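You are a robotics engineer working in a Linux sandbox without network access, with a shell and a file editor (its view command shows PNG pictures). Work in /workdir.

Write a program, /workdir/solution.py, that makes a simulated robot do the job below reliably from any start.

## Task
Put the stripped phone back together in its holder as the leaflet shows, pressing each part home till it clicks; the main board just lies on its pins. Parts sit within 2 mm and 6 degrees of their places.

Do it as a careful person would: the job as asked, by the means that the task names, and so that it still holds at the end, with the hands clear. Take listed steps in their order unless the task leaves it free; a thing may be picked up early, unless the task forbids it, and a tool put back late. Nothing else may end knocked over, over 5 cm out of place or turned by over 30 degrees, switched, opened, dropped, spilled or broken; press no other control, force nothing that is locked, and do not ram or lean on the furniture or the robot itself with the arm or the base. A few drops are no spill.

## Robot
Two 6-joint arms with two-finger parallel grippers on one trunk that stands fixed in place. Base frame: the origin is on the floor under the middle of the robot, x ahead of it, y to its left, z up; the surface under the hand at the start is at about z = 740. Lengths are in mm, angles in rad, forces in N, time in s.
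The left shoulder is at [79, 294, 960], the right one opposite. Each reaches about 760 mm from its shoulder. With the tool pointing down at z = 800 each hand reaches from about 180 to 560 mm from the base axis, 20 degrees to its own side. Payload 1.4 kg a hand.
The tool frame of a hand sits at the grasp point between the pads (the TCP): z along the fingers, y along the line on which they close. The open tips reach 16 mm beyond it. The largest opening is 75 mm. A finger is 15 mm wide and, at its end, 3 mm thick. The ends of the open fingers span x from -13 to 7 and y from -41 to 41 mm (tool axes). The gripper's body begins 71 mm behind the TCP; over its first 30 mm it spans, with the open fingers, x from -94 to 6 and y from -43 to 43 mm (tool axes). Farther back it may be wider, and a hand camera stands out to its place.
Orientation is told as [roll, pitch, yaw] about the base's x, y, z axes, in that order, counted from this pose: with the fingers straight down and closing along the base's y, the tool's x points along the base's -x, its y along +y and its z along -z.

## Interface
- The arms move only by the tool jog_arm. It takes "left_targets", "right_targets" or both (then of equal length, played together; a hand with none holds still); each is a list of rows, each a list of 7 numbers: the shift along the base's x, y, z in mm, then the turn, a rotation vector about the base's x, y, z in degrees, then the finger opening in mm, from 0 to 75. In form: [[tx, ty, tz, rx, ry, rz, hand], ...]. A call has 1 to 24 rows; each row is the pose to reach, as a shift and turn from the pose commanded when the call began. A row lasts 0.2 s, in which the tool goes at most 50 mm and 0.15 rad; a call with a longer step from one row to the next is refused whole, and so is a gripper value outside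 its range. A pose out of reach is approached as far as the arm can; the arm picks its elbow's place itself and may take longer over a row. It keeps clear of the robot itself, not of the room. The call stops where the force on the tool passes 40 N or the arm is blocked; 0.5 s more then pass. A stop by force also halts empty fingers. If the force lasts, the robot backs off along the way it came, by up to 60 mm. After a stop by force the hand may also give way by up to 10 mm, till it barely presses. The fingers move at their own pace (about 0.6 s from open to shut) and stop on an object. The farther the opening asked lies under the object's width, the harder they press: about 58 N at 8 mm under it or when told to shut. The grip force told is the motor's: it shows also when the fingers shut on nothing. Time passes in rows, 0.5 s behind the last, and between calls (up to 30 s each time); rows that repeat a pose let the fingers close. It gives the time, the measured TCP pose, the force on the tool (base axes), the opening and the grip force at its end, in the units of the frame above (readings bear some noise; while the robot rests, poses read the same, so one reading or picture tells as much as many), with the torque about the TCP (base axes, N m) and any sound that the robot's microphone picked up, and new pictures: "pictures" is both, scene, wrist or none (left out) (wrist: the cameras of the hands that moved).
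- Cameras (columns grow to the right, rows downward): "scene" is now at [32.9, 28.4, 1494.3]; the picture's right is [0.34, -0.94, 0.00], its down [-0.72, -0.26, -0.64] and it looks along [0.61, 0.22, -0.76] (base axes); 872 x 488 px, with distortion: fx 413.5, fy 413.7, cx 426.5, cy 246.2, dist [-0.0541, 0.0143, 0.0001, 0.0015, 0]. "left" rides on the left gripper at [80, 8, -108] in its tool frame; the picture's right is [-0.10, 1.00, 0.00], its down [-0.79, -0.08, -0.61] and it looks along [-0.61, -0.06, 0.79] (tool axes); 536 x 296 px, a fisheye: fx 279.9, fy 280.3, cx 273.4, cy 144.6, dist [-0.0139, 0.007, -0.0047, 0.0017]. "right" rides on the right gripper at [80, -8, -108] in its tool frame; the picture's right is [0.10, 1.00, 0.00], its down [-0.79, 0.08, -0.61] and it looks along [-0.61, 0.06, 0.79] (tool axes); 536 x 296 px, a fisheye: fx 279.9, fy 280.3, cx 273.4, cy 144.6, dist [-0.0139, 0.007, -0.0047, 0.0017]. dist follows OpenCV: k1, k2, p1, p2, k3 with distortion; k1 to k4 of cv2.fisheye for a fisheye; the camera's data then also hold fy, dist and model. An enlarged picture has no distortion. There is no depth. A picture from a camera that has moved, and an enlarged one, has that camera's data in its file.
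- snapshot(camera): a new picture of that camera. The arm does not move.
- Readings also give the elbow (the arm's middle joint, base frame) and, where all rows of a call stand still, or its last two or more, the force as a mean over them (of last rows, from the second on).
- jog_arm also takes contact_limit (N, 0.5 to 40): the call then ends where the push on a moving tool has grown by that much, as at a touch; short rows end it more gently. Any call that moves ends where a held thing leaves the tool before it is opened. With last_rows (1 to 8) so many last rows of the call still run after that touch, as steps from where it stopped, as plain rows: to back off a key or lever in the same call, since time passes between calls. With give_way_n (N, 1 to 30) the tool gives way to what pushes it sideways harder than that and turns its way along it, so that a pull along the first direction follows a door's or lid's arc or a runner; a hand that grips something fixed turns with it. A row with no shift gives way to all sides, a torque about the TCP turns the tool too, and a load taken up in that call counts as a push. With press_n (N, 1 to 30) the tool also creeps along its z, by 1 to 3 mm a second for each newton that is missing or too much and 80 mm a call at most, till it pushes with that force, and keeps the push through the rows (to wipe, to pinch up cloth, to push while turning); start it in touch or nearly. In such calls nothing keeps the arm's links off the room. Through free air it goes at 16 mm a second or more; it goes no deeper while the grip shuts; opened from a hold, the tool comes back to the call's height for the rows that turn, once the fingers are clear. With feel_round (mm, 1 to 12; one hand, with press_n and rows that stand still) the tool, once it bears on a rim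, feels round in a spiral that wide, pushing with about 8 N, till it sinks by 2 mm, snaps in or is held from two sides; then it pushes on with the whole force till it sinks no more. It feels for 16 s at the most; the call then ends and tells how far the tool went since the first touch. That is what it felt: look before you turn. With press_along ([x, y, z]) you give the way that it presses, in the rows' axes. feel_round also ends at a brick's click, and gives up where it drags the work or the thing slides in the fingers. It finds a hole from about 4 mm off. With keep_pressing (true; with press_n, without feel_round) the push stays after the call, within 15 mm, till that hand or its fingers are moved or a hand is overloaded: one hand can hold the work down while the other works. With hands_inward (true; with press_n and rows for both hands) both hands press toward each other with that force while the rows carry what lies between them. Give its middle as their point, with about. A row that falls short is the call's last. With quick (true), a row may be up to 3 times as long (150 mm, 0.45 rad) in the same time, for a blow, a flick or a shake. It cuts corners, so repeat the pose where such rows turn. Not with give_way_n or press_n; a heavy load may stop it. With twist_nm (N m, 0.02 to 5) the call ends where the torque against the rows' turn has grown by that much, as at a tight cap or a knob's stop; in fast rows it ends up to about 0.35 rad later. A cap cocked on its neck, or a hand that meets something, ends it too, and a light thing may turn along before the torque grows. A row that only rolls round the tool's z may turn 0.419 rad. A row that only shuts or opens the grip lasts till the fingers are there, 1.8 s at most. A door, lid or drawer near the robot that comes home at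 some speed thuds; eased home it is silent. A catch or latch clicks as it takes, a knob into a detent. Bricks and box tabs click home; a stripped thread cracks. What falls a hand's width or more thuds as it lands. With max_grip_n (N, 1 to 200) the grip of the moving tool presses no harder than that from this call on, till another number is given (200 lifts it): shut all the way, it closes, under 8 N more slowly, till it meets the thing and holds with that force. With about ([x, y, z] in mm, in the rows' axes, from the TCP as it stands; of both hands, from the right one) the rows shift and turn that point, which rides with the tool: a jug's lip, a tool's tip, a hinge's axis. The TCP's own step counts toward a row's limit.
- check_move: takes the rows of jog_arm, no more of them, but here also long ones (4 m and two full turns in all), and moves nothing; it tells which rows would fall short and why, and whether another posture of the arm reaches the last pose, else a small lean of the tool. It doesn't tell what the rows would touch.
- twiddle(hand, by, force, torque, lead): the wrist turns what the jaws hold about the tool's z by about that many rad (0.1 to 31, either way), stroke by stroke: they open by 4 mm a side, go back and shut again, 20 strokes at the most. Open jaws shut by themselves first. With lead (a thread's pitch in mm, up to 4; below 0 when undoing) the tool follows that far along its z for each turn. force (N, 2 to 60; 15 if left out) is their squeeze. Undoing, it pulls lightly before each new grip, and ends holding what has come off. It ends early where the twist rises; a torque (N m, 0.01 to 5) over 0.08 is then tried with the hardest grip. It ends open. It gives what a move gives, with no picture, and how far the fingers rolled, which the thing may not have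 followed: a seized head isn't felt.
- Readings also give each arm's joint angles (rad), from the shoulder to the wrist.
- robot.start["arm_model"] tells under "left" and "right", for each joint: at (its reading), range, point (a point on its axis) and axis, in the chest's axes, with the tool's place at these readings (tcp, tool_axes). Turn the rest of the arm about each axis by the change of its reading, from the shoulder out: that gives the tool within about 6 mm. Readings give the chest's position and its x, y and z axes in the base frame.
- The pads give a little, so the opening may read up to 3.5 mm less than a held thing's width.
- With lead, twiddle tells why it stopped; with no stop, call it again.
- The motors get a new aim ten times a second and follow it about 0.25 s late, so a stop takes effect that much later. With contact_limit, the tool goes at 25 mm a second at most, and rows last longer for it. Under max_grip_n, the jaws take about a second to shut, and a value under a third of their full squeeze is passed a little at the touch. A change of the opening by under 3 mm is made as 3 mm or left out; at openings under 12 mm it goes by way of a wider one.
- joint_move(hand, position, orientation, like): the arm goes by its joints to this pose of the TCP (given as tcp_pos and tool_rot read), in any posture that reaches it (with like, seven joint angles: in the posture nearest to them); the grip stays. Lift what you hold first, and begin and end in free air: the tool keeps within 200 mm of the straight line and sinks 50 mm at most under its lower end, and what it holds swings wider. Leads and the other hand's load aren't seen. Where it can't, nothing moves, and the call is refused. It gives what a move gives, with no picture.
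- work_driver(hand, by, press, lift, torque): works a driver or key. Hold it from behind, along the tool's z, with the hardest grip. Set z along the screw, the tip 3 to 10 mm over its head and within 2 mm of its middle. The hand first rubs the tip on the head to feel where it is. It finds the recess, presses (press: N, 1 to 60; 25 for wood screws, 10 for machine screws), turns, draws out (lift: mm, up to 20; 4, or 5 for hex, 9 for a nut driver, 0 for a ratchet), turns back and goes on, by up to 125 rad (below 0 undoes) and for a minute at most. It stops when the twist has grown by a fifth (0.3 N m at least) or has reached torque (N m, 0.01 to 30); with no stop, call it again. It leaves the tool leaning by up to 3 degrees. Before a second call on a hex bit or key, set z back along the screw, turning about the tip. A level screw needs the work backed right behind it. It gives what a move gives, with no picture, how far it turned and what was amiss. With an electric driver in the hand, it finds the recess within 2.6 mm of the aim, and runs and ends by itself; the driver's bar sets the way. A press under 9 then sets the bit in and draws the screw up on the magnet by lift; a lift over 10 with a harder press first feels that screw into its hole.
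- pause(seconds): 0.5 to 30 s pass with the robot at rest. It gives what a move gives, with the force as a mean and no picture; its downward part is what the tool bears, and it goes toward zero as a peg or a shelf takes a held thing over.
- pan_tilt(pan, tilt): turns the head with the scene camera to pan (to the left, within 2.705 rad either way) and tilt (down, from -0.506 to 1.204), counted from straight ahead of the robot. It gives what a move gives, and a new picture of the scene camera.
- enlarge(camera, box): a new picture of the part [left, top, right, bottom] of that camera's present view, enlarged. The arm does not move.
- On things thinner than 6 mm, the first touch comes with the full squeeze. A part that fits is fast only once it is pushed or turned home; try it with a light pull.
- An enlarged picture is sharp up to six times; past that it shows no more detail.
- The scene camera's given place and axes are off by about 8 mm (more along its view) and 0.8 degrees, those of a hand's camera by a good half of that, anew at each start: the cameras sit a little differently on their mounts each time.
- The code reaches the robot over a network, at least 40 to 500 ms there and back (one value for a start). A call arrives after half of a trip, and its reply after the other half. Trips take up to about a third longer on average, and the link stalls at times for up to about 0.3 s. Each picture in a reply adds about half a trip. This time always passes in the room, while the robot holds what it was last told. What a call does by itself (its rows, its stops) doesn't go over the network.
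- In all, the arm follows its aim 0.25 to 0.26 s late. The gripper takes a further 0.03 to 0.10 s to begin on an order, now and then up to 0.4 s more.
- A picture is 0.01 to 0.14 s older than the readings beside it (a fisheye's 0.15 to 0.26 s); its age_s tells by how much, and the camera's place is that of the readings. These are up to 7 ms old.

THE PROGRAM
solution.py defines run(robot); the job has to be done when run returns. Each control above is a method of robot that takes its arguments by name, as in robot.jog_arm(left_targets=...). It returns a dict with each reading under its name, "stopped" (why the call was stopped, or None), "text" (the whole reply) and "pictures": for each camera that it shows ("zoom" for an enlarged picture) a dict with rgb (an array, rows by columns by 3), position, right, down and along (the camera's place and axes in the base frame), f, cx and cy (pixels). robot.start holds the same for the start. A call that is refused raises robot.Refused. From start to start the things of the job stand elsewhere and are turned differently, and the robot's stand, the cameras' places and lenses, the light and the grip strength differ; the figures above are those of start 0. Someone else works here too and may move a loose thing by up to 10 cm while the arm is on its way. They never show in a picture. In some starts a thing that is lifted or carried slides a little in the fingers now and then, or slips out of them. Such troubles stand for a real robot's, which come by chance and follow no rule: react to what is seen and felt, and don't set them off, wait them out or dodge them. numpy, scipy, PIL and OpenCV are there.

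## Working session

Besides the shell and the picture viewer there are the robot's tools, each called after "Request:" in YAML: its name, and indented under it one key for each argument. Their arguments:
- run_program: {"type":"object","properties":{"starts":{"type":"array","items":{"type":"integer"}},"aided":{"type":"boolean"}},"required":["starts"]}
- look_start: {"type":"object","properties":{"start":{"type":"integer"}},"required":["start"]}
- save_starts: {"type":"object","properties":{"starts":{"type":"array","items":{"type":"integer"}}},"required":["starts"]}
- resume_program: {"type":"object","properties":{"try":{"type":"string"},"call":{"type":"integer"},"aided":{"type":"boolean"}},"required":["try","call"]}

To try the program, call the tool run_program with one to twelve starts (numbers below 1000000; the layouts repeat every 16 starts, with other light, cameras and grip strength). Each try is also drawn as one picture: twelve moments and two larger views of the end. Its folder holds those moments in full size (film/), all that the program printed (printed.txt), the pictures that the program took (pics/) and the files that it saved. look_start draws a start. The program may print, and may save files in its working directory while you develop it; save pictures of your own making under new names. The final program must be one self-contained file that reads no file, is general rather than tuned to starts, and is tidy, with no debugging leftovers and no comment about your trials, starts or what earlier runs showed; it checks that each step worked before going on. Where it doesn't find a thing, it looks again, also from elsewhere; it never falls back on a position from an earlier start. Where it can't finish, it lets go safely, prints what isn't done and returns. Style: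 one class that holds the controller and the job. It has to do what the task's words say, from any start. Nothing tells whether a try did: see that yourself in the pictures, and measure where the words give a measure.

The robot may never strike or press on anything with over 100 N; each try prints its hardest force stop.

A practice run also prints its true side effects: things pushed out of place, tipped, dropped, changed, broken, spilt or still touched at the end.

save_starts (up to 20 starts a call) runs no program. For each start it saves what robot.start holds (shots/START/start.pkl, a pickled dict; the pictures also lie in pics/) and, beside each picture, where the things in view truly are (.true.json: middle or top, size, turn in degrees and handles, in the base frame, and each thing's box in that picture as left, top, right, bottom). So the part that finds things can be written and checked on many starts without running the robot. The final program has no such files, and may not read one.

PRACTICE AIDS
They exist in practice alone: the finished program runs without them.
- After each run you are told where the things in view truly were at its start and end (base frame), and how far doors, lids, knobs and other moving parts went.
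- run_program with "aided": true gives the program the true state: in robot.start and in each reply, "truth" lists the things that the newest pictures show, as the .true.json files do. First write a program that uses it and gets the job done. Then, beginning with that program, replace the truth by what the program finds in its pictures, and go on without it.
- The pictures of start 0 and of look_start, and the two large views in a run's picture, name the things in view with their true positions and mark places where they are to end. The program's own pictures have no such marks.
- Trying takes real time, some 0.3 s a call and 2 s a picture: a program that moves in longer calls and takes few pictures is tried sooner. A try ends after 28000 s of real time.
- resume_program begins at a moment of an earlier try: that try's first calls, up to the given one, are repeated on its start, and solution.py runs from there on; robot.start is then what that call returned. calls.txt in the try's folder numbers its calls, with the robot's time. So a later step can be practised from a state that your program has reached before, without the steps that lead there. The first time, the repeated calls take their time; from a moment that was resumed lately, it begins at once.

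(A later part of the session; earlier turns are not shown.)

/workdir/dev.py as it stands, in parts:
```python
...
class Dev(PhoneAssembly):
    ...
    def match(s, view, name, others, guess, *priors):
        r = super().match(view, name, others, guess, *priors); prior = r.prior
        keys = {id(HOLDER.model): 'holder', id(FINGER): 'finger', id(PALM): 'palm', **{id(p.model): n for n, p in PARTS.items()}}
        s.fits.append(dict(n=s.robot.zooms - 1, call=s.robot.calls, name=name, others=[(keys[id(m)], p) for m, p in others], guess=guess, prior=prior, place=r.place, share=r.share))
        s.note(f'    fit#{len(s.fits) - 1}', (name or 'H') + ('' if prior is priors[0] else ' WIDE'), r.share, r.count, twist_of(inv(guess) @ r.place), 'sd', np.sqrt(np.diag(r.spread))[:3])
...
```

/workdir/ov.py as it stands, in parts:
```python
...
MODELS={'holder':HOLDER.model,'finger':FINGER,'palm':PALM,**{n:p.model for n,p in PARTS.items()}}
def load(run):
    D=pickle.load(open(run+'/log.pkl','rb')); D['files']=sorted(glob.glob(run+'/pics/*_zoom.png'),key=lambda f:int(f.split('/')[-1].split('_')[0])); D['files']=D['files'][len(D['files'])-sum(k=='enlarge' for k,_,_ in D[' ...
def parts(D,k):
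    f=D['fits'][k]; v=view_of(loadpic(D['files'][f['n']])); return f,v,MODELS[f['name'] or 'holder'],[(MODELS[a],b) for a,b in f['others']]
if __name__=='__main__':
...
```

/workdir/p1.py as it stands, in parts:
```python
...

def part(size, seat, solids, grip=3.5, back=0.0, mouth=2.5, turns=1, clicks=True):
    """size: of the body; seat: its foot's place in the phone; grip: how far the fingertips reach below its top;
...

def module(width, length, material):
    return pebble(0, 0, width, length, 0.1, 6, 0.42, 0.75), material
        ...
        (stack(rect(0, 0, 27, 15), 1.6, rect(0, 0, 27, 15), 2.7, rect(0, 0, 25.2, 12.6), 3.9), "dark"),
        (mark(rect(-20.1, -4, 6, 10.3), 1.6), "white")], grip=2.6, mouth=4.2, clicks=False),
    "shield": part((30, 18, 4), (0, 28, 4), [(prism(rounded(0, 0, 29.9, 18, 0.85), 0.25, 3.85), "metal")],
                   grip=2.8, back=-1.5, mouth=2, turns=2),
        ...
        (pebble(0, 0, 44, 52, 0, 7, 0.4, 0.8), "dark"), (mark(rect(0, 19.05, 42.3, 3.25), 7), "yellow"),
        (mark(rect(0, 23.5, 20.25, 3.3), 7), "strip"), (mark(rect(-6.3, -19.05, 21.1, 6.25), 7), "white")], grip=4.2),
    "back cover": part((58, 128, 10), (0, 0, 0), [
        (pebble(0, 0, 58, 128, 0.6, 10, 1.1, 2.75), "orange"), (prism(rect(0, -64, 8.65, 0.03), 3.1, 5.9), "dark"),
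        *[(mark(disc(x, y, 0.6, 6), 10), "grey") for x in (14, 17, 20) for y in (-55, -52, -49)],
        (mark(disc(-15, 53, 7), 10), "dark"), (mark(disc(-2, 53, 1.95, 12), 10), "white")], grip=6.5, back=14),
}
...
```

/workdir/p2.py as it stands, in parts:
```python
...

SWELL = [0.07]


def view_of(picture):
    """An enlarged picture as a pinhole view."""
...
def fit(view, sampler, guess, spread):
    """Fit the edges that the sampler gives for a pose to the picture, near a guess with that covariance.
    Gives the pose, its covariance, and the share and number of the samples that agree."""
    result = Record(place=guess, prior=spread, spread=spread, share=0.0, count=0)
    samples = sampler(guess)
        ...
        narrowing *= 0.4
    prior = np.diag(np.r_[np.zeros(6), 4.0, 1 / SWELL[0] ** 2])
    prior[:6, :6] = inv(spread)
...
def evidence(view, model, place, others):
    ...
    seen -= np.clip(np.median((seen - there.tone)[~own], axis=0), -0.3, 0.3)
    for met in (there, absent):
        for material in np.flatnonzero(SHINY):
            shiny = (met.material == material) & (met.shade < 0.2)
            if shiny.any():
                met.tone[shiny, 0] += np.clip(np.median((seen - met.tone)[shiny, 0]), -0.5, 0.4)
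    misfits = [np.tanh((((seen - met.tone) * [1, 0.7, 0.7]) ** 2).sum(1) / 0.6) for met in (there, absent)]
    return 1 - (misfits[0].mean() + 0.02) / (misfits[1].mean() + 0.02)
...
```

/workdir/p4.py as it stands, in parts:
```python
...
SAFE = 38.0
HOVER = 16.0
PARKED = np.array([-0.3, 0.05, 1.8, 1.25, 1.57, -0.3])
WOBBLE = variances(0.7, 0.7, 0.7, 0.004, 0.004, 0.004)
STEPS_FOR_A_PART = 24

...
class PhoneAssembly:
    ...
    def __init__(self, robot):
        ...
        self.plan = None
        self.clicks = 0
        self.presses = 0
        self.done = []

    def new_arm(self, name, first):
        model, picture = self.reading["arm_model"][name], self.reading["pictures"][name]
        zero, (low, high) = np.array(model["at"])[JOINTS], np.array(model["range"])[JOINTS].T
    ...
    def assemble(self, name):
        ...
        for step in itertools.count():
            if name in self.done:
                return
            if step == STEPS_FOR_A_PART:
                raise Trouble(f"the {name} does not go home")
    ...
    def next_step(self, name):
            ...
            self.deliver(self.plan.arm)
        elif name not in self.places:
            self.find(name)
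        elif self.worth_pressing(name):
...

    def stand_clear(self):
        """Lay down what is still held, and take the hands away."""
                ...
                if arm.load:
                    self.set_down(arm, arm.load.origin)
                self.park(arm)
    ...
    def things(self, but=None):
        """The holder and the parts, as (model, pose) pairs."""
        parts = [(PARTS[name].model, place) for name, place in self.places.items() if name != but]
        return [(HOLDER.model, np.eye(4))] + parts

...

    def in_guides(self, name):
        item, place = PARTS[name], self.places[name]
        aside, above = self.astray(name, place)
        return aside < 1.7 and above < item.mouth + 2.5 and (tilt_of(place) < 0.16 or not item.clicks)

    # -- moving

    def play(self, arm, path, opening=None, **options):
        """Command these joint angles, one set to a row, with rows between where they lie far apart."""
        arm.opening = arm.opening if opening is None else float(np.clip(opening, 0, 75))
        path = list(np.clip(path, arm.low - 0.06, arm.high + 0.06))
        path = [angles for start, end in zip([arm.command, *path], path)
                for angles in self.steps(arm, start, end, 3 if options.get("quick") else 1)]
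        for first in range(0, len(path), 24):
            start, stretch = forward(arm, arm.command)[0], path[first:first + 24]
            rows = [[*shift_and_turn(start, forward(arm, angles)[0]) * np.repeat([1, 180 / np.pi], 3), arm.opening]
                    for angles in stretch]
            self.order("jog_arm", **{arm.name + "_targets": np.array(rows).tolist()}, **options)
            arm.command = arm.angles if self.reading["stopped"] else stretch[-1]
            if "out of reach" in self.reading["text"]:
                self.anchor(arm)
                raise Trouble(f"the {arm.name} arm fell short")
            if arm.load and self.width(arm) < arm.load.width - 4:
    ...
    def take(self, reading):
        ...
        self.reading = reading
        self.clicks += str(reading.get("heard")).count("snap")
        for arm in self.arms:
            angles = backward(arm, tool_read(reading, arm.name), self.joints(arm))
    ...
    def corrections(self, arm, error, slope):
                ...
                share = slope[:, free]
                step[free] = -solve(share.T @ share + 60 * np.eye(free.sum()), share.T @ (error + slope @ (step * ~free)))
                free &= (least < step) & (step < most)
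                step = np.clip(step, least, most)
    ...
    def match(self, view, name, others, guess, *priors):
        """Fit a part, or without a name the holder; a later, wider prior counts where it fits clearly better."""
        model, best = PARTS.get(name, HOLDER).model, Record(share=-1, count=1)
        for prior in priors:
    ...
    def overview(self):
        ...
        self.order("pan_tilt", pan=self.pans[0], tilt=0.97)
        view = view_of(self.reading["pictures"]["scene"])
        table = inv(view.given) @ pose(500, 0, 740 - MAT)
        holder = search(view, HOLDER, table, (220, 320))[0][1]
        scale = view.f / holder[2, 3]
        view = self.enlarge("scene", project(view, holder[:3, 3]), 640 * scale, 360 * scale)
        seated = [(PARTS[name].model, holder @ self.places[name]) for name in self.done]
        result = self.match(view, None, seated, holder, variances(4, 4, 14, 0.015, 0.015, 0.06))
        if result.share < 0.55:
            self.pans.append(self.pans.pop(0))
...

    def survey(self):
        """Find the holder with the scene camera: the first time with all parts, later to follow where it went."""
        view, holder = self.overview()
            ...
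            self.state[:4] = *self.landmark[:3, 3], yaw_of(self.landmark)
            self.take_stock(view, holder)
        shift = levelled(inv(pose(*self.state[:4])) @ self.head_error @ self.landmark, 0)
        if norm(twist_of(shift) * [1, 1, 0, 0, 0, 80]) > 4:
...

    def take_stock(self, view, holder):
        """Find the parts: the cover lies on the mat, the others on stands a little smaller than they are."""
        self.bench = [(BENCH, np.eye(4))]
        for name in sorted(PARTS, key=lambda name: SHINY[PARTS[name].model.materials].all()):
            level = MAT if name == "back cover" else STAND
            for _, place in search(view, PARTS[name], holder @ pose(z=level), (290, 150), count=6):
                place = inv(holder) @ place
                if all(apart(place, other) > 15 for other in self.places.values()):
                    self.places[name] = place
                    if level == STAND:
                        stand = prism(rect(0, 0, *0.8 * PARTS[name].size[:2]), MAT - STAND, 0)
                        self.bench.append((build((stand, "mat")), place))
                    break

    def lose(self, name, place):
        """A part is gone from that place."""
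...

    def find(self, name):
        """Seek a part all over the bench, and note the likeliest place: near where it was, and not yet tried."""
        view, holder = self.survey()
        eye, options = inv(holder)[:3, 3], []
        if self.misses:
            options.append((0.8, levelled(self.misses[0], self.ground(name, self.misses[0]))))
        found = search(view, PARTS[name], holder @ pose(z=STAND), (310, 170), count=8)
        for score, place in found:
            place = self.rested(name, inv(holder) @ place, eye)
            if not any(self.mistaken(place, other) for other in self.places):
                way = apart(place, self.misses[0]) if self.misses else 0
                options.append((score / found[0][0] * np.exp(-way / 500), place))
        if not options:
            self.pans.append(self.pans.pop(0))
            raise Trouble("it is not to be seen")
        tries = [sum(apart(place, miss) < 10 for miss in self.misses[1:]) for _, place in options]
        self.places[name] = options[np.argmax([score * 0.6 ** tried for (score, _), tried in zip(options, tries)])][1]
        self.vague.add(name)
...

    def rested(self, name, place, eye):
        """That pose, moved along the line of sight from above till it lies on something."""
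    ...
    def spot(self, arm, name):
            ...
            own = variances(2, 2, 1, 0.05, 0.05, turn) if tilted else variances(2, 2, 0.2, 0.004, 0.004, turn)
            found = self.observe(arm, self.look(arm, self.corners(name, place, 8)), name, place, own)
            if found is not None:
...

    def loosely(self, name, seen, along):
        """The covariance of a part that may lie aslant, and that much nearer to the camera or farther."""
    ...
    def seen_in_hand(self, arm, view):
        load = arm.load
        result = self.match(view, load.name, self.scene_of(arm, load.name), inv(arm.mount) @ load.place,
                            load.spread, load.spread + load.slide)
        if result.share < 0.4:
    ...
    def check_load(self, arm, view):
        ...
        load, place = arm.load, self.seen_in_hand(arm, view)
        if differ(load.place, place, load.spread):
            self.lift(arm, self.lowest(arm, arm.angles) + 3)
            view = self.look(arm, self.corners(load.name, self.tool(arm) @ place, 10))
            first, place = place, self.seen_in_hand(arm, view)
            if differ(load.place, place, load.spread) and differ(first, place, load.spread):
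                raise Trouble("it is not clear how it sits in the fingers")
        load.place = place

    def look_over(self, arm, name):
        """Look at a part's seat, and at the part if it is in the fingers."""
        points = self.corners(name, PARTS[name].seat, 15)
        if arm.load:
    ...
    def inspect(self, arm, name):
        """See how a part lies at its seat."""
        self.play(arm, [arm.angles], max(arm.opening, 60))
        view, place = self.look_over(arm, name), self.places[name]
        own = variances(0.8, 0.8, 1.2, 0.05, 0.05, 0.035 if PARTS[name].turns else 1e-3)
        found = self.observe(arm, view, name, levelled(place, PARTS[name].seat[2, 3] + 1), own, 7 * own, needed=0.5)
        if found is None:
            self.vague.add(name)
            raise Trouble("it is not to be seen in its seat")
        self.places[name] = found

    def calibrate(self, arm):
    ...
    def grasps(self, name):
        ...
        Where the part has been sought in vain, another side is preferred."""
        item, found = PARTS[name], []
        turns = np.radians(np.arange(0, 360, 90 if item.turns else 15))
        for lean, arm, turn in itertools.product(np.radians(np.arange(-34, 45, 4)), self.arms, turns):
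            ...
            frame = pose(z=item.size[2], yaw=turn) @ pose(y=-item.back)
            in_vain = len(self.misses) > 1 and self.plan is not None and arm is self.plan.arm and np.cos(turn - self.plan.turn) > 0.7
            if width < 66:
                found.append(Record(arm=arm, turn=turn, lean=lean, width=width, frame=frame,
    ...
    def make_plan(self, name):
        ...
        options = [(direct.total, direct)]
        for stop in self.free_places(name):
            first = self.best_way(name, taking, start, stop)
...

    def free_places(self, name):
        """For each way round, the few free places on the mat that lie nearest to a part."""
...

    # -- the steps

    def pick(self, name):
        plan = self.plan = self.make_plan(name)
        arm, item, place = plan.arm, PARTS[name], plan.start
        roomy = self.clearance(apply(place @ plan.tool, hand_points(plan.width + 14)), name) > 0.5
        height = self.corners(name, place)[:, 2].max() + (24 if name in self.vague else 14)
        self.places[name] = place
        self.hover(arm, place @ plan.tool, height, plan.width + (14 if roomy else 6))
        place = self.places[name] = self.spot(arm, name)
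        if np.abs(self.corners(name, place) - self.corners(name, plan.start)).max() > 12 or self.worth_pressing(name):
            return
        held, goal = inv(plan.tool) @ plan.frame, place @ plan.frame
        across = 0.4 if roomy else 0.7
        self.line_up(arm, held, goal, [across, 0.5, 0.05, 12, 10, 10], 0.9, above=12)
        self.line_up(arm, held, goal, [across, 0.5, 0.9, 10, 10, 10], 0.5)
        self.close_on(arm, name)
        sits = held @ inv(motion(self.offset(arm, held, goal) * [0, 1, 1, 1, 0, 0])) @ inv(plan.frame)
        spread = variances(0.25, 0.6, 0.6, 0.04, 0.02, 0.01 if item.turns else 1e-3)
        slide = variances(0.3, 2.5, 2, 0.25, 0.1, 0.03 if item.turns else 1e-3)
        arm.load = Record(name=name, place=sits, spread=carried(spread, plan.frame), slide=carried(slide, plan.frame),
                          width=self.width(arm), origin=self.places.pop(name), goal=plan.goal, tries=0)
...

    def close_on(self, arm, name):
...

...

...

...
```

View /workdir/pics/v.png

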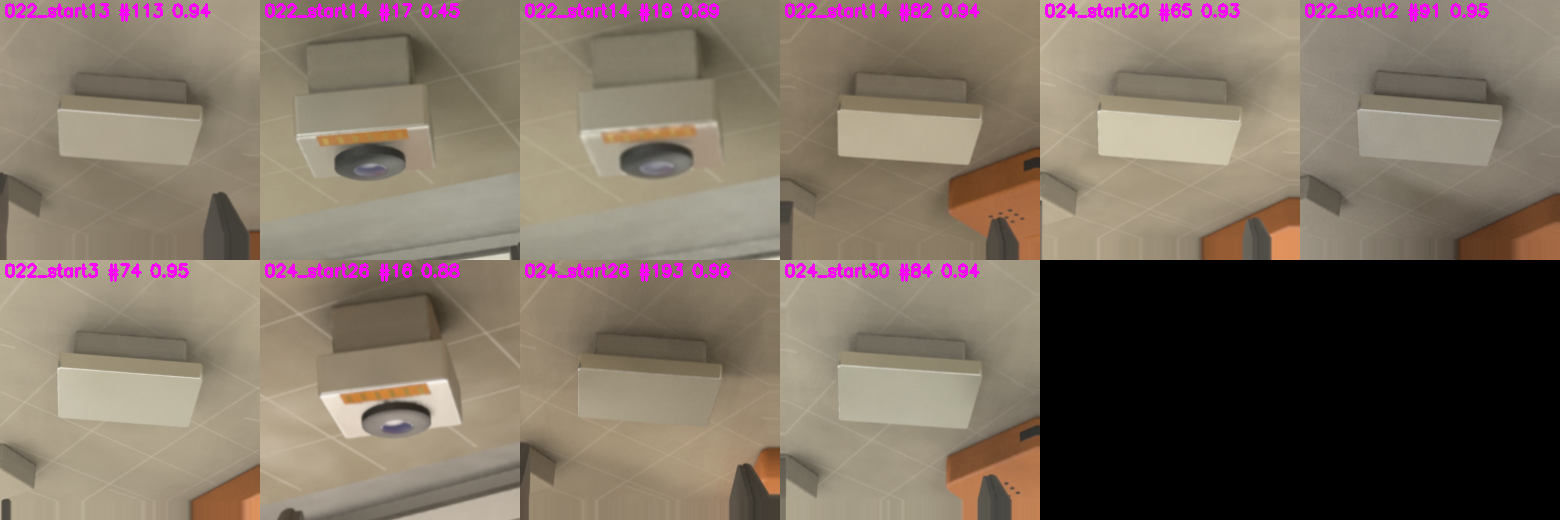

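```bash
cd /workdir && python3 - <<'E'
from ed import *
# ---- p2
sub('p2.py',"SWELL = [0.07]\n\n\n","")
sub('p2.py',"4.0, 1 / SWELL[0] ** 2])","4.0, 200.0])")
sub('p2.py','''    Gives the pose, its covariance, and the share and number of the samples that agree."""
''','''    Edges may seem shifted toward their dark side, and the whole thing a little swollen: both are fitted along.
    Gives the pose, its covariance, and the share and number of the samples that agree."""
''')
between('p2.py',"    for met in (there, absent):\n        for material","    misfits =","""    for met in (there, absent):
        faces = (met.pair * len(COLOURS) + met.material) * 2 + (met.shade > 0.2)
        for face in np.unique(faces[SHINY[met.material]]):
            met.tone[faces == face] += np.clip(np.median((seen - met.tone)[faces == face], axis=0), -0.5, 0.5)
""")
# ---- p1
between('p1.py',"def part(size","def module(",'''def part(size, seat, solids, grip=3.5, back=0.0, mouth=2.5, turns=1, clicks=True, tall=False):
    """size: of the body; seat: its foot's place in the phone; grip: how far the fingertips reach below its top;
    back: how far behind its middle they take it; mouth: how far over the seat it finds its guides;
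    turns: how many ways round it fits (0: any); tall: it can be pushed home while it is held."""
    return Record(size=np.array(size, float), seat=pose(*seat), model=build(*solids), grip=grip, back=back,
                  mouth=mouth, turns=turns, clicks=clicks, tall=tall)


''')
sub('p1.py',"""(mark(rect(-6.3, -19.05, 21.1, 6.25), 7), "white")], grip=4.2),""","""(mark(rect(-6.3, -19.05, 21.1, 6.25), 7), "white")],
        grip=4.2, tall=True),""")
sub('p1.py',""""white")], grip=6.5, back=14),""",""""white")],
        grip=6.5, back=14, tall=True),""")
# ---- p4
f='p4.py'
sub(f,"HOVER = 16.0\n","HOVER = 16.0\nPROUD = 1.5\nPRESSES = (12, 16, 19)\n")
sub(f,"""        self.clicks = 0
        self.presses = 0
        self.done = []
""","""        self.clicks = 0
        self.presses = 0
        self.popped = False
        self.done = []
        self.phone = HOLDER.model
""")
sub(f,"""            if name in self.done:
                return
            if step""","""            if name in self.done and not self.popped:
                return
            if step""")
between(f,"        elif name not in self.places:\n            self.find","    def stand_clear",'''        elif name in self.done:
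            self.press_again(self.plan.arm)
        elif self.is_home(name):
            self.done.append(name)
            self.places.pop(name, None)
            self.phone = joined([(self.phone, np.eye(4)), (PARTS[name].model, PARTS[name].seat)])
        elif name not in self.places:
            self.find(name)
        elif self.worth_pressing(name):
            self.press_home(self.plan.arm, name)
        else:
            self.pick(name)

    def is_home(self, name):
        """Whether the part has clicked or, if it is one that does not, is seen to lie flat in its place."""
        if PARTS[name].clicks:
            return self.clicks > 0
        return self.in_guides(name) and self.astray(name, self.places[name])[1] < 1.2

    def worth_pressing(self, name):
        return self.in_guides(name) and self.presses < 3

''')
sub(f,"self.set_down(arm, arm.load.origin)","self.set_aside(arm)")
sub(f,'''"""The holder and the parts, as (model, pose) pairs."""''','''"""The holder with what is fitted, and the loose parts, as (model, pose) pairs."""''')
sub(f,"return [(HOLDER.model, np.eye(4))] + parts","return [(self.phone, np.eye(4))] + parts")
between(f,"    def in_guides(self","    # -- moving",'''    def in_guides(self, name):
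        if name not in self.places or name in self.vague:
            return False
        item, place = PARTS[name], self.places[name]
        aside, above = self.astray(name, place)
        return aside < 1.7 and above < item.mouth + 2.5 and (tilt_of(place) < 0.16 or not item.clicks)

    def settled(self, arm, name, place):
        """That pose, drawn a little along the line of sight toward the height at which a part stands in its guides:
        a picture tells the distance of a small part least well."""
        item, ray = PARTS[name], place[:3, 3] - self.camera(arm)[:3, 3]
        doubt = item.clicks * 40 / item.size.max() / norm(ray)
        return pose(*ray * np.clip((item.seat[2, 3] + PROUD - place[2, 3]) / ray[2], -doubt, doubt)) @ place

    def room_for(self, name, tool, width, least, most):
        """How much wider than a part the fingers may open at that pose, between these limits."""
        for spare in np.arange(least, most + 4):
            if self.clearance(apply(tool, hand_points(width + spare)), name) < 0.3:
                break
        return max(least, spare - 3)

''')
sub(f,'''        self.clicks += str(reading.get("heard")).count("snap")
''','''        heard = str(reading.get("heard"))
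        clicks = self.clicks + heard.count("snap") - heard.count("pop")
        self.clicks, self.popped = max(clicks, 0), self.popped or clicks < 0
''')
sub(f,'''                step[free] = -solve(share.T @ share + 60 * np.eye(free.sum()), share.T @ (error + slope @ (step * ~free)))
''','''                rest = error + slope @ (step * ~free)
                step[free] = -solve(share.T @ share + 60 * np.eye(free.sum()), share.T @ rest)
''')
sub(f,"model, best = PARTS.get(name, HOLDER).model, Record(share=-1, count=1)","model, best = PARTS[name].model if name else self.phone, Record(share=-1, count=1)")
between(f,"        view = view_of(self.reading[\"pictures\"][\"scene\"])","        if result.share < 0.55",'''        view = view_of(self.reading["pictures"]["scene"])
        holder = search(view, HOLDER, inv(view.given) @ pose(500, 0, 740 - MAT), (220, 320))[0][1]
        view = self.close_up(holder, 640)
        result = self.match(view, None, [], holder, variances(4, 4, 14, 0.015, 0.015, 0.06))
''')
sub(f,'''    def survey(self):
''','''    def close_up(self, place, width):
        """An enlarged picture from the head, about that wide at a pose in its camera's axes."""
        view = view_of(self.reading["pictures"]["scene"])
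        return self.enlarge("scene", project(view, place[:3, 3]), *np.array([1, 0.56]) * width * view.f / place[2, 3])

    def sharpened(self, view, holder):
        return mosaic(view, [self.close_up(holder @ pose(x, 0, STAND), 380) for x in (-135, 135)])

    def survey(self):
''')
sub(f,"self.take_stock(view, holder)\n","self.take_stock(self.sharpened(view, holder), holder)\n")
between(f,"    def take_stock(self","    def lose(",'''    def take_stock(self, view, holder):
        """Find the parts, the plainest to see first: the cover lies on the mat, the others on small stands."""
        self.bench = [(BENCH, np.eye(4))]
        levels = {name: MAT if name == "back cover" else STAND for name in PARTS}
        options = [(score, name, inv(holder) @ place) for name, item in PARTS.items()
                   for score, place in search(view, item, holder @ pose(z=levels[name]), (290, 150), count=8)]
        for _, name, place in sorted(options, key=lambda option: -option[0]):
            if name not in self.places and self.ground(name, place) < MAT + 1:
                self.places[name] = place
                if levels[name] == STAND:
                    stand = prism(rect(0, 0, *0.8 * PARTS[name].size[:2]), MAT - STAND, 0)
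                    self.bench.append((build((stand, "mat")), place))

''')
between(f,"    def find(self","    def rested(",'''    def find(self, name):
        """Seek a part all over the bench, and note the likeliest place: near where it was, and not yet tried."""
        view, holder = self.survey()
        view, item = self.sharpened(view, holder), PARTS[name]
        scene = [(model, holder @ place) for model, place in self.things() + self.bench[:1]]
        options = [(0.45, levelled(last, self.ground(name, last))) for last in self.misses[:1]]
        for score, place in search(view, item, holder @ pose(z=STAND), (310, 170), count=10):
            place = self.rested(name, inv(holder) @ place, inv(holder)[:3, 3])
            way = apart(place, self.misses[0]) if self.misses else 0
            options.append((score + 0.6 * evidence(view, item.model, holder @ place, scene) - way / 1500, place))
        tries = [sum(apart(place, miss) < 10 for miss in self.misses[1:]) for _, place in options]
        self.places[name] = options[np.argmax([score - 0.25 * tried for (score, _), tried in zip(options, tries)])][1]
        self.vague.add(name)
        if any(tries):
            self.pans.append(self.pans.pop(0))

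''')
between(f,"            found = self.observe(arm, self.look(arm, self.corners(name, place, 8))","    def loosely(",'''            found = self.observe(arm, self.look(arm, self.corners(name, place, 8)), name, place, own, needed=0.76)
            if found is not None:
                return found
        view, camera = self.look(arm, self.corners(name, place, 30)), self.camera(arm)
        guesses = search(view, item, inv(camera) @ levelled(place, place[2, 3]), (35, 35), count=3)
        best = self.likeliest(arm, view, name, [inv(camera) @ place] + [guess for _, guess in guesses])
        self.vague.discard(name)
        if best.worth > 0.8:
            found = self.observe(arm, view, name, camera @ best.place, self.loosely(name, best.place, 6))
            if found is not None:
                ground = self.ground(name, found)
                return levelled(found, ground) if tilt_of(found) < 0.1 and abs(found[2, 3] - ground) < 2 else found
        self.lose(name, place)
        raise Trouble("it is not where it was")

    def likeliest(self, arm, view, name, guesses):
        """The best fit of a part near any of these guesses; if it is not a good one, the part may lie aslant."""
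        item, scene = PARTS[name], self.scene_of(arm, name)
        bench = [(BENCH, inv(self.camera(arm)) @ self.bench[0][1])]

        def tried(guess):
            result = self.match(view, name, scene, guess, self.loosely(name, guess, 6))
            result.worth = (result.share * min(1, result.count / 60)
                            + 0.5 * evidence(view, item.model, result.place, scene + bench))
            return result

        results = sorted(map(tried, guesses), key=lambda result: -result.worth)
        if results[0].share < 0.88:
            top = pose(z=item.size[2])
            turns = [(0.5, 0, 0), (-0.5, 0, 0), (0, 0.5, 0), (0, -0.5, 0), (0, 0, 1.57), (0, 0, 3.14), (0, 0, -1.57)]
            results += [tried(results[0].place @ top @ motion([0, 0, 0, *turn]) @ inv(top)) for turn in turns]
        return max(results, key=lambda result: result.worth)

''')
sub(f,"inv(arm.mount) @ load.place,\n","inv(arm.mount) @ load.taken,\n")
sub(f,'''            if differ(load.place, place, load.spread) and differ(first, place, load.spread):
                raise Trouble("it is not clear how it sits in the fingers")
''','''            if differ(load.place, place, load.spread):
                if differ(first, place, load.spread):
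                    raise Trouble("it is not clear how it sits in the fingers")
                load.taken = place
''')
sub(f,"points = self.corners(name, PARTS[name].seat, 15)","points = self.corners(name, PARTS[name].seat, 20)")
sub(f,'''            raise Trouble("it is not to be seen in its seat")
        self.places[name] = found
''','''            raise Trouble("it is not to be seen in its seat")
        self.places[name] = self.settled(arm, name, found)
''')
sub(f,'''            in_vain = len(self.misses) > 1 and self.plan is not None and arm is self.plan.arm and np.cos(turn - self.plan.turn) > 0.7
''','''            in_vain = len(self.misses) > 1 and arm is self.plan.arm and np.cos(turn - self.plan.turn) > 0.7
''')
sub(f,"len(self.misses) > 1 and arm is self.plan.arm and np.cos(turn - self.plan.turn) > 0.7","failed is not None and arm is failed.arm and np.cos(turn - failed.turn) > 0.7")
sub(f,"        item, found = PARTS[name], []\n","        item, found, failed = PARTS[name], [], self.plan if len(self.misses) > 1 else None\n")
sub(f,"for stop in self.free_places(name):","for stop in self.free_places(name, start):")
between(f,"    def free_places(self","    # -- the steps",'''    def free_places(self, name, near):
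        """For each way round, the two free places for a part on the mat that lie nearest to a pose."""
        mat = self.bench[0][1]
        spots = [mat @ pose(x, y, MAT) for x in range(-220, 221, 20) for y in range(-80, 61, 20)]
        spots = sorted((spot for spot in spots if abs(spot[0, 3]) > 70), key=lambda spot: apart(spot, near))
        for yaw in np.radians(np.arange(-180, 180, 20)):
            turned = (pose(*spot[:3, 3], yaw) for spot in spots[:40])
            yield from itertools.islice((place for place in turned if self.ground(name, place, 7) < MAT + 1), 2)

''')
between(f,"    def pick(self","    def close_on(",'''    def pick(self, name):
        plan = self.plan = self.make_plan(name)
        arm, item, place = plan.arm, PARTS[name], plan.start
        spare = min(self.room_for(name, place @ plan.tool, plan.width, 6, 26), 75 - plan.width)
        height = self.corners(name, place)[:, 2].max() + (24 if name in self.vague else 14)
        self.places[name] = place
        self.hover(arm, place @ plan.tool, height, plan.width + spare)
        place = self.places[name] = self.spot(arm, name)
        if np.abs(self.corners(name, place) - self.corners(name, plan.start)).max() > 12 or self.worth_pressing(name):
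            return
        held, goal = inv(plan.tool) @ plan.frame, place @ plan.frame
        across = 0.4 if spare > 12 else 0.7
        self.line_up(arm, held, goal, [across, 0.5, 0.05, 12, 10, 10], 0.9, above=12)
        if spare < 16:
            self.line_up(arm, held, goal, [across, 0.5, 0.4, 10, 10, 10], 0.7, above=item.grip + 3)
        self.line_up(arm, held, goal, [across, 0.5, 0.9, 10, 10, 10], 0.5)
        self.close_on(arm, name)
        taken = held @ inv(motion(self.offset(arm, held, goal) * [0, 1, 1, 1, 0, 0])) @ inv(plan.frame)
        spread = variances(0.25, 0.6, 0.6, 0.04, 0.02, 0.01 if item.turns else 1e-3)
        slide = variances(0.3, 2.5, 2, 0.25, 0.1, 0.03 if item.turns else 1e-3)
        arm.load = Record(name=name, taken=taken, place=taken, width=self.width(arm), origin=self.places.pop(name),
                          spread=carried(spread, plan.frame), slide=carried(slide, plan.frame), goal=plan.goal, tries=0)
        self.presses, self.misses, self.popped = 0, [], self.popped and not self.in_guides(name)

''')
sub(f,"self.presses, self.misses, self.popped = 0, [], self.popped and not self.in_guides(name)","self.presses, self.misses = 0, []")
sub(f,'''if that fails again and again, put it back to take it anew."""''','''if that fails again and again, lay it down to take it anew."""''')
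sub(f,"            self.set_down(arm, load.origin)\n","            self.set_aside(arm)\n")
sub(f,'''    def set_down(self, arm, place):
''','''    def set_aside(self, arm):
        """Lay the part on the mat near where it was taken, best turned as it belongs."""
        load = arm.load
        self.set_down(arm, min(self.free_places(load.name, load.origin), default=load.origin,
                               key=lambda place: self.strain(load.name, self.plan, place, 8) + abs(yaw_of(place))))

    def set_down(self, arm, place):
''')
between(f,"            if self.clicks or self.astray(name, self.tool(arm) @ arm.load.place)[0]","                return\n            self.lift(arm, mouth",'''            place = self.settled(arm, name, self.tool(arm) @ arm.load.place)
            if self.clicks or self.astray(name, place)[0] < allowed:
                if item.tall and not self.clicks:
                    self.push(arm, arm.load.place, item.seat, PRESSES[:2])
''')
between(f,"    def release(self","    def push(",'''    def release(self, arm):
        self.relax(arm)
        name, place = arm.load.name, self.tool(arm) @ arm.load.place
        self.places[name], arm.load = place, None
        self.set_fingers(arm, self.width(arm) + self.room_for(name, self.tool(arm), self.width(arm), 4.2, 14))
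        self.lift(arm, self.corners(name, place)[:, 2].max() + 5)
        self.unsettle(arm)

    def press_home(self, arm, name):
        """Press the part till it clicks; one that does not click is only touched, to make it settle."""
        self.presses += 1
        self.press(arm, name, PRESSES if PARTS[name].clicks else (4,))
        if not self.clicks:
            self.inspect(arm, name)

    def press_again(self, arm):
        """A fitted part has popped out of its seat: press them again, the nearest first, till one clicks."""
        self.clicks = 0
        for name in sorted(self.done, key=lambda name: apart(PARTS[name].seat, PARTS[self.done[-1]].seat)):
            if PARTS[name].clicks and not self.clicks:
                self.press(arm, name, PRESSES[:2])
        self.popped = False

    def press(self, arm, name, forces):
        """Press on the part's top with the fingertips, which lean forward so that they bear on nothing else."""
        item = PARTS[name]
        top = item.seat @ pose(z=item.size[2] + 1)
        tools = [fingers_at((0, 0, 0), turn, lean, 0.01) for turn in (self.plan.turn, 0)
                 for lean in np.arange(max(self.plan.lean, 0.07), 0.85, 0.07)]
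        held = inv(max(tools, key=lambda tool: min(0.05, leeway(arm, self.angles_for(arm, top @ tool)))))
        offset = self.offset(arm, held, top)
        if norm(offset[:2]) > 20 or norm(offset[3:]) > 0.17:
            self.hover(arm, top @ inv(held), top[2, 3] + 12, 60)
            self.look_over(arm, name)
        self.set_fingers(arm, 12 if item.size.max() >= 18 else 4)
        self.line_up(arm, held, top, [1, 1, 0.1, 5, 5, 2], 0.7, above=7)
        self.push(arm, held, top, forces)
        self.lift(arm, top[2, 3] + 5)

''')
# dev
sub('dev.py',"keys = {id(HOLDER.model): 'holder',","keys = {id(s.phone): 'holder',")
sub('dev.py',"name=name, others=[","name=name, done=tuple(s.done), others=[")
sub('ov.py',"return f,v,MODELS[f['name'] or 'holder'],[(MODELS[a],b) for a,b in f['others']]","M={**MODELS,'holder':jm(f.get('done',()))}; return f,v,M[f['name'] or 'holder'],[(M[a],b) for a,b in f['others']]")
sub('ov.py',"def load(run):","JM={():HOLDER.model}\ndef jm(done):\n    if done not in JM: JM[done]=joined([(HOLDER.model,np.eye(4))]+[(PARTS[n].model,PARTS[n].seat) for n in done])\n    return JM[done]\ndef load(run):")
E
./mk.sh x0.py; awk 'length>120{print FILENAME": "FNR}' p1.py p2.py p3.py p4.py
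cat > ts.py <<'E'
# stock-taking and find on logged overviews with tiles
from cl import *
import solution as S
for run,D,v,H,P in overviews(sys.argv[1:]):
    v=mosaic(v,[view_of(loadpic(f)) for f in D['files'][1:3]])
    j=S.PhoneAssembly.__new__(S.PhoneAssembly); j.places={}; j.phone=S.HOLDER.model; j.vague=set(); j.pans=[0]; j.misses=[]
    t=time.time(); j.take_stock(v,H); t=time.time()-t
    def err(n,q):
        dy=np.degrees(yaw_of(inv(P[n])@q)); dy=(dy+90)%180-90 if n=='shield' else 0 if n=='motor' else dy
        return apart(q,P[n]),dy
    bad=[(n,err(n,j.places[n]) if n in j.places else None) for n in PARTS if n not in j.places or err(n,j.places[n])[0]>5 or abs(err(n,j.places[n])[1])>12]
    j.survey=lambda:(v,H); j.sharpened=lambda v,h:v; out=[]; j.bench=j.bench[:1]
    for n in list(PARTS)[:7]:
        keep=j.places.pop(n); j.misses=[pose(60,0,0)@keep]
        j.find(n); e=err(n,j.places[n]); out.append(n[:4]+('' if e[0]<10 and abs(e[1])<15 else f'(BAD {twist_of(j.places[n])[:3]} {e[1]:.0f})')); j.places[n]=keep
    print(run[9:],f'{t:.0f}s',bad,*out,flush=True)
E
(python3 ts.py '025_start3[2-7]' > /tmp/a.txt &  python3 ts.py '025_start3[89]' '025_start4*' > /tmp/b.txt; wait); cat /tmp/a.txt /tmp/b.txt
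```

```text
start32 13s [] earp came char moto loud main shie
start33 12s [] earp came char moto loud main shie
start34 12s [] earp came char moto loud main shie
start35 12s [] earp came char moto loud main shie
start36 12s [] earp came char moto loud main shie
start37 13s [] earp came char moto loud main shie
start38 13s [] earp came char moto loud main shie
start39 12s [] earp came char moto loud main shie
start40 12s [] earp came char moto loud main shie
start41 12s [] earp came char moto loud main shie
start42 13s [] earp came char moto loud main shie
start43 12s [] earp came char moto loud main shie
```

```bash
cd /workdir && python3 - <<'E'
from ed import *
f='p4.py'
sub(f,'''        self.places[name], arm.load = place, None
''','''        self.places[name], arm.load = place, None
        self.vague.add(name)
''')
sub(f,'''        own = variances(0.8, 0.8, 1.2, 0.05, 0.05, 0.035 if PARTS[name].turns else 1e-3)
''','''        own = variances(0.8, 0.8, 1.2, 0.05, 0.05, 0.035 if PARTS[name].turns else 1e-3)
''')
sub(f,'''        self.play(arm, [arm.angles], max(arm.opening, 60))
''','''        self.vague.add(name)
        self.play(arm, [arm.angles], max(arm.opening, 60))
''')
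sub(f,'''            self.vague.add(name)
            raise Trouble("it is not to be seen in its seat")
''','''            raise Trouble("it is not to be seen in its seat")
        self.vague.remove(name)
''')
sub(f,'''        self.popped = False

    def press(''','''        self.popped = False
        if not self.clicks:
            raise Trouble("a part was heard to pop, but none clicks again")

    def press(''')
E
./mk.sh x0.py
```

```text
(no output)
```

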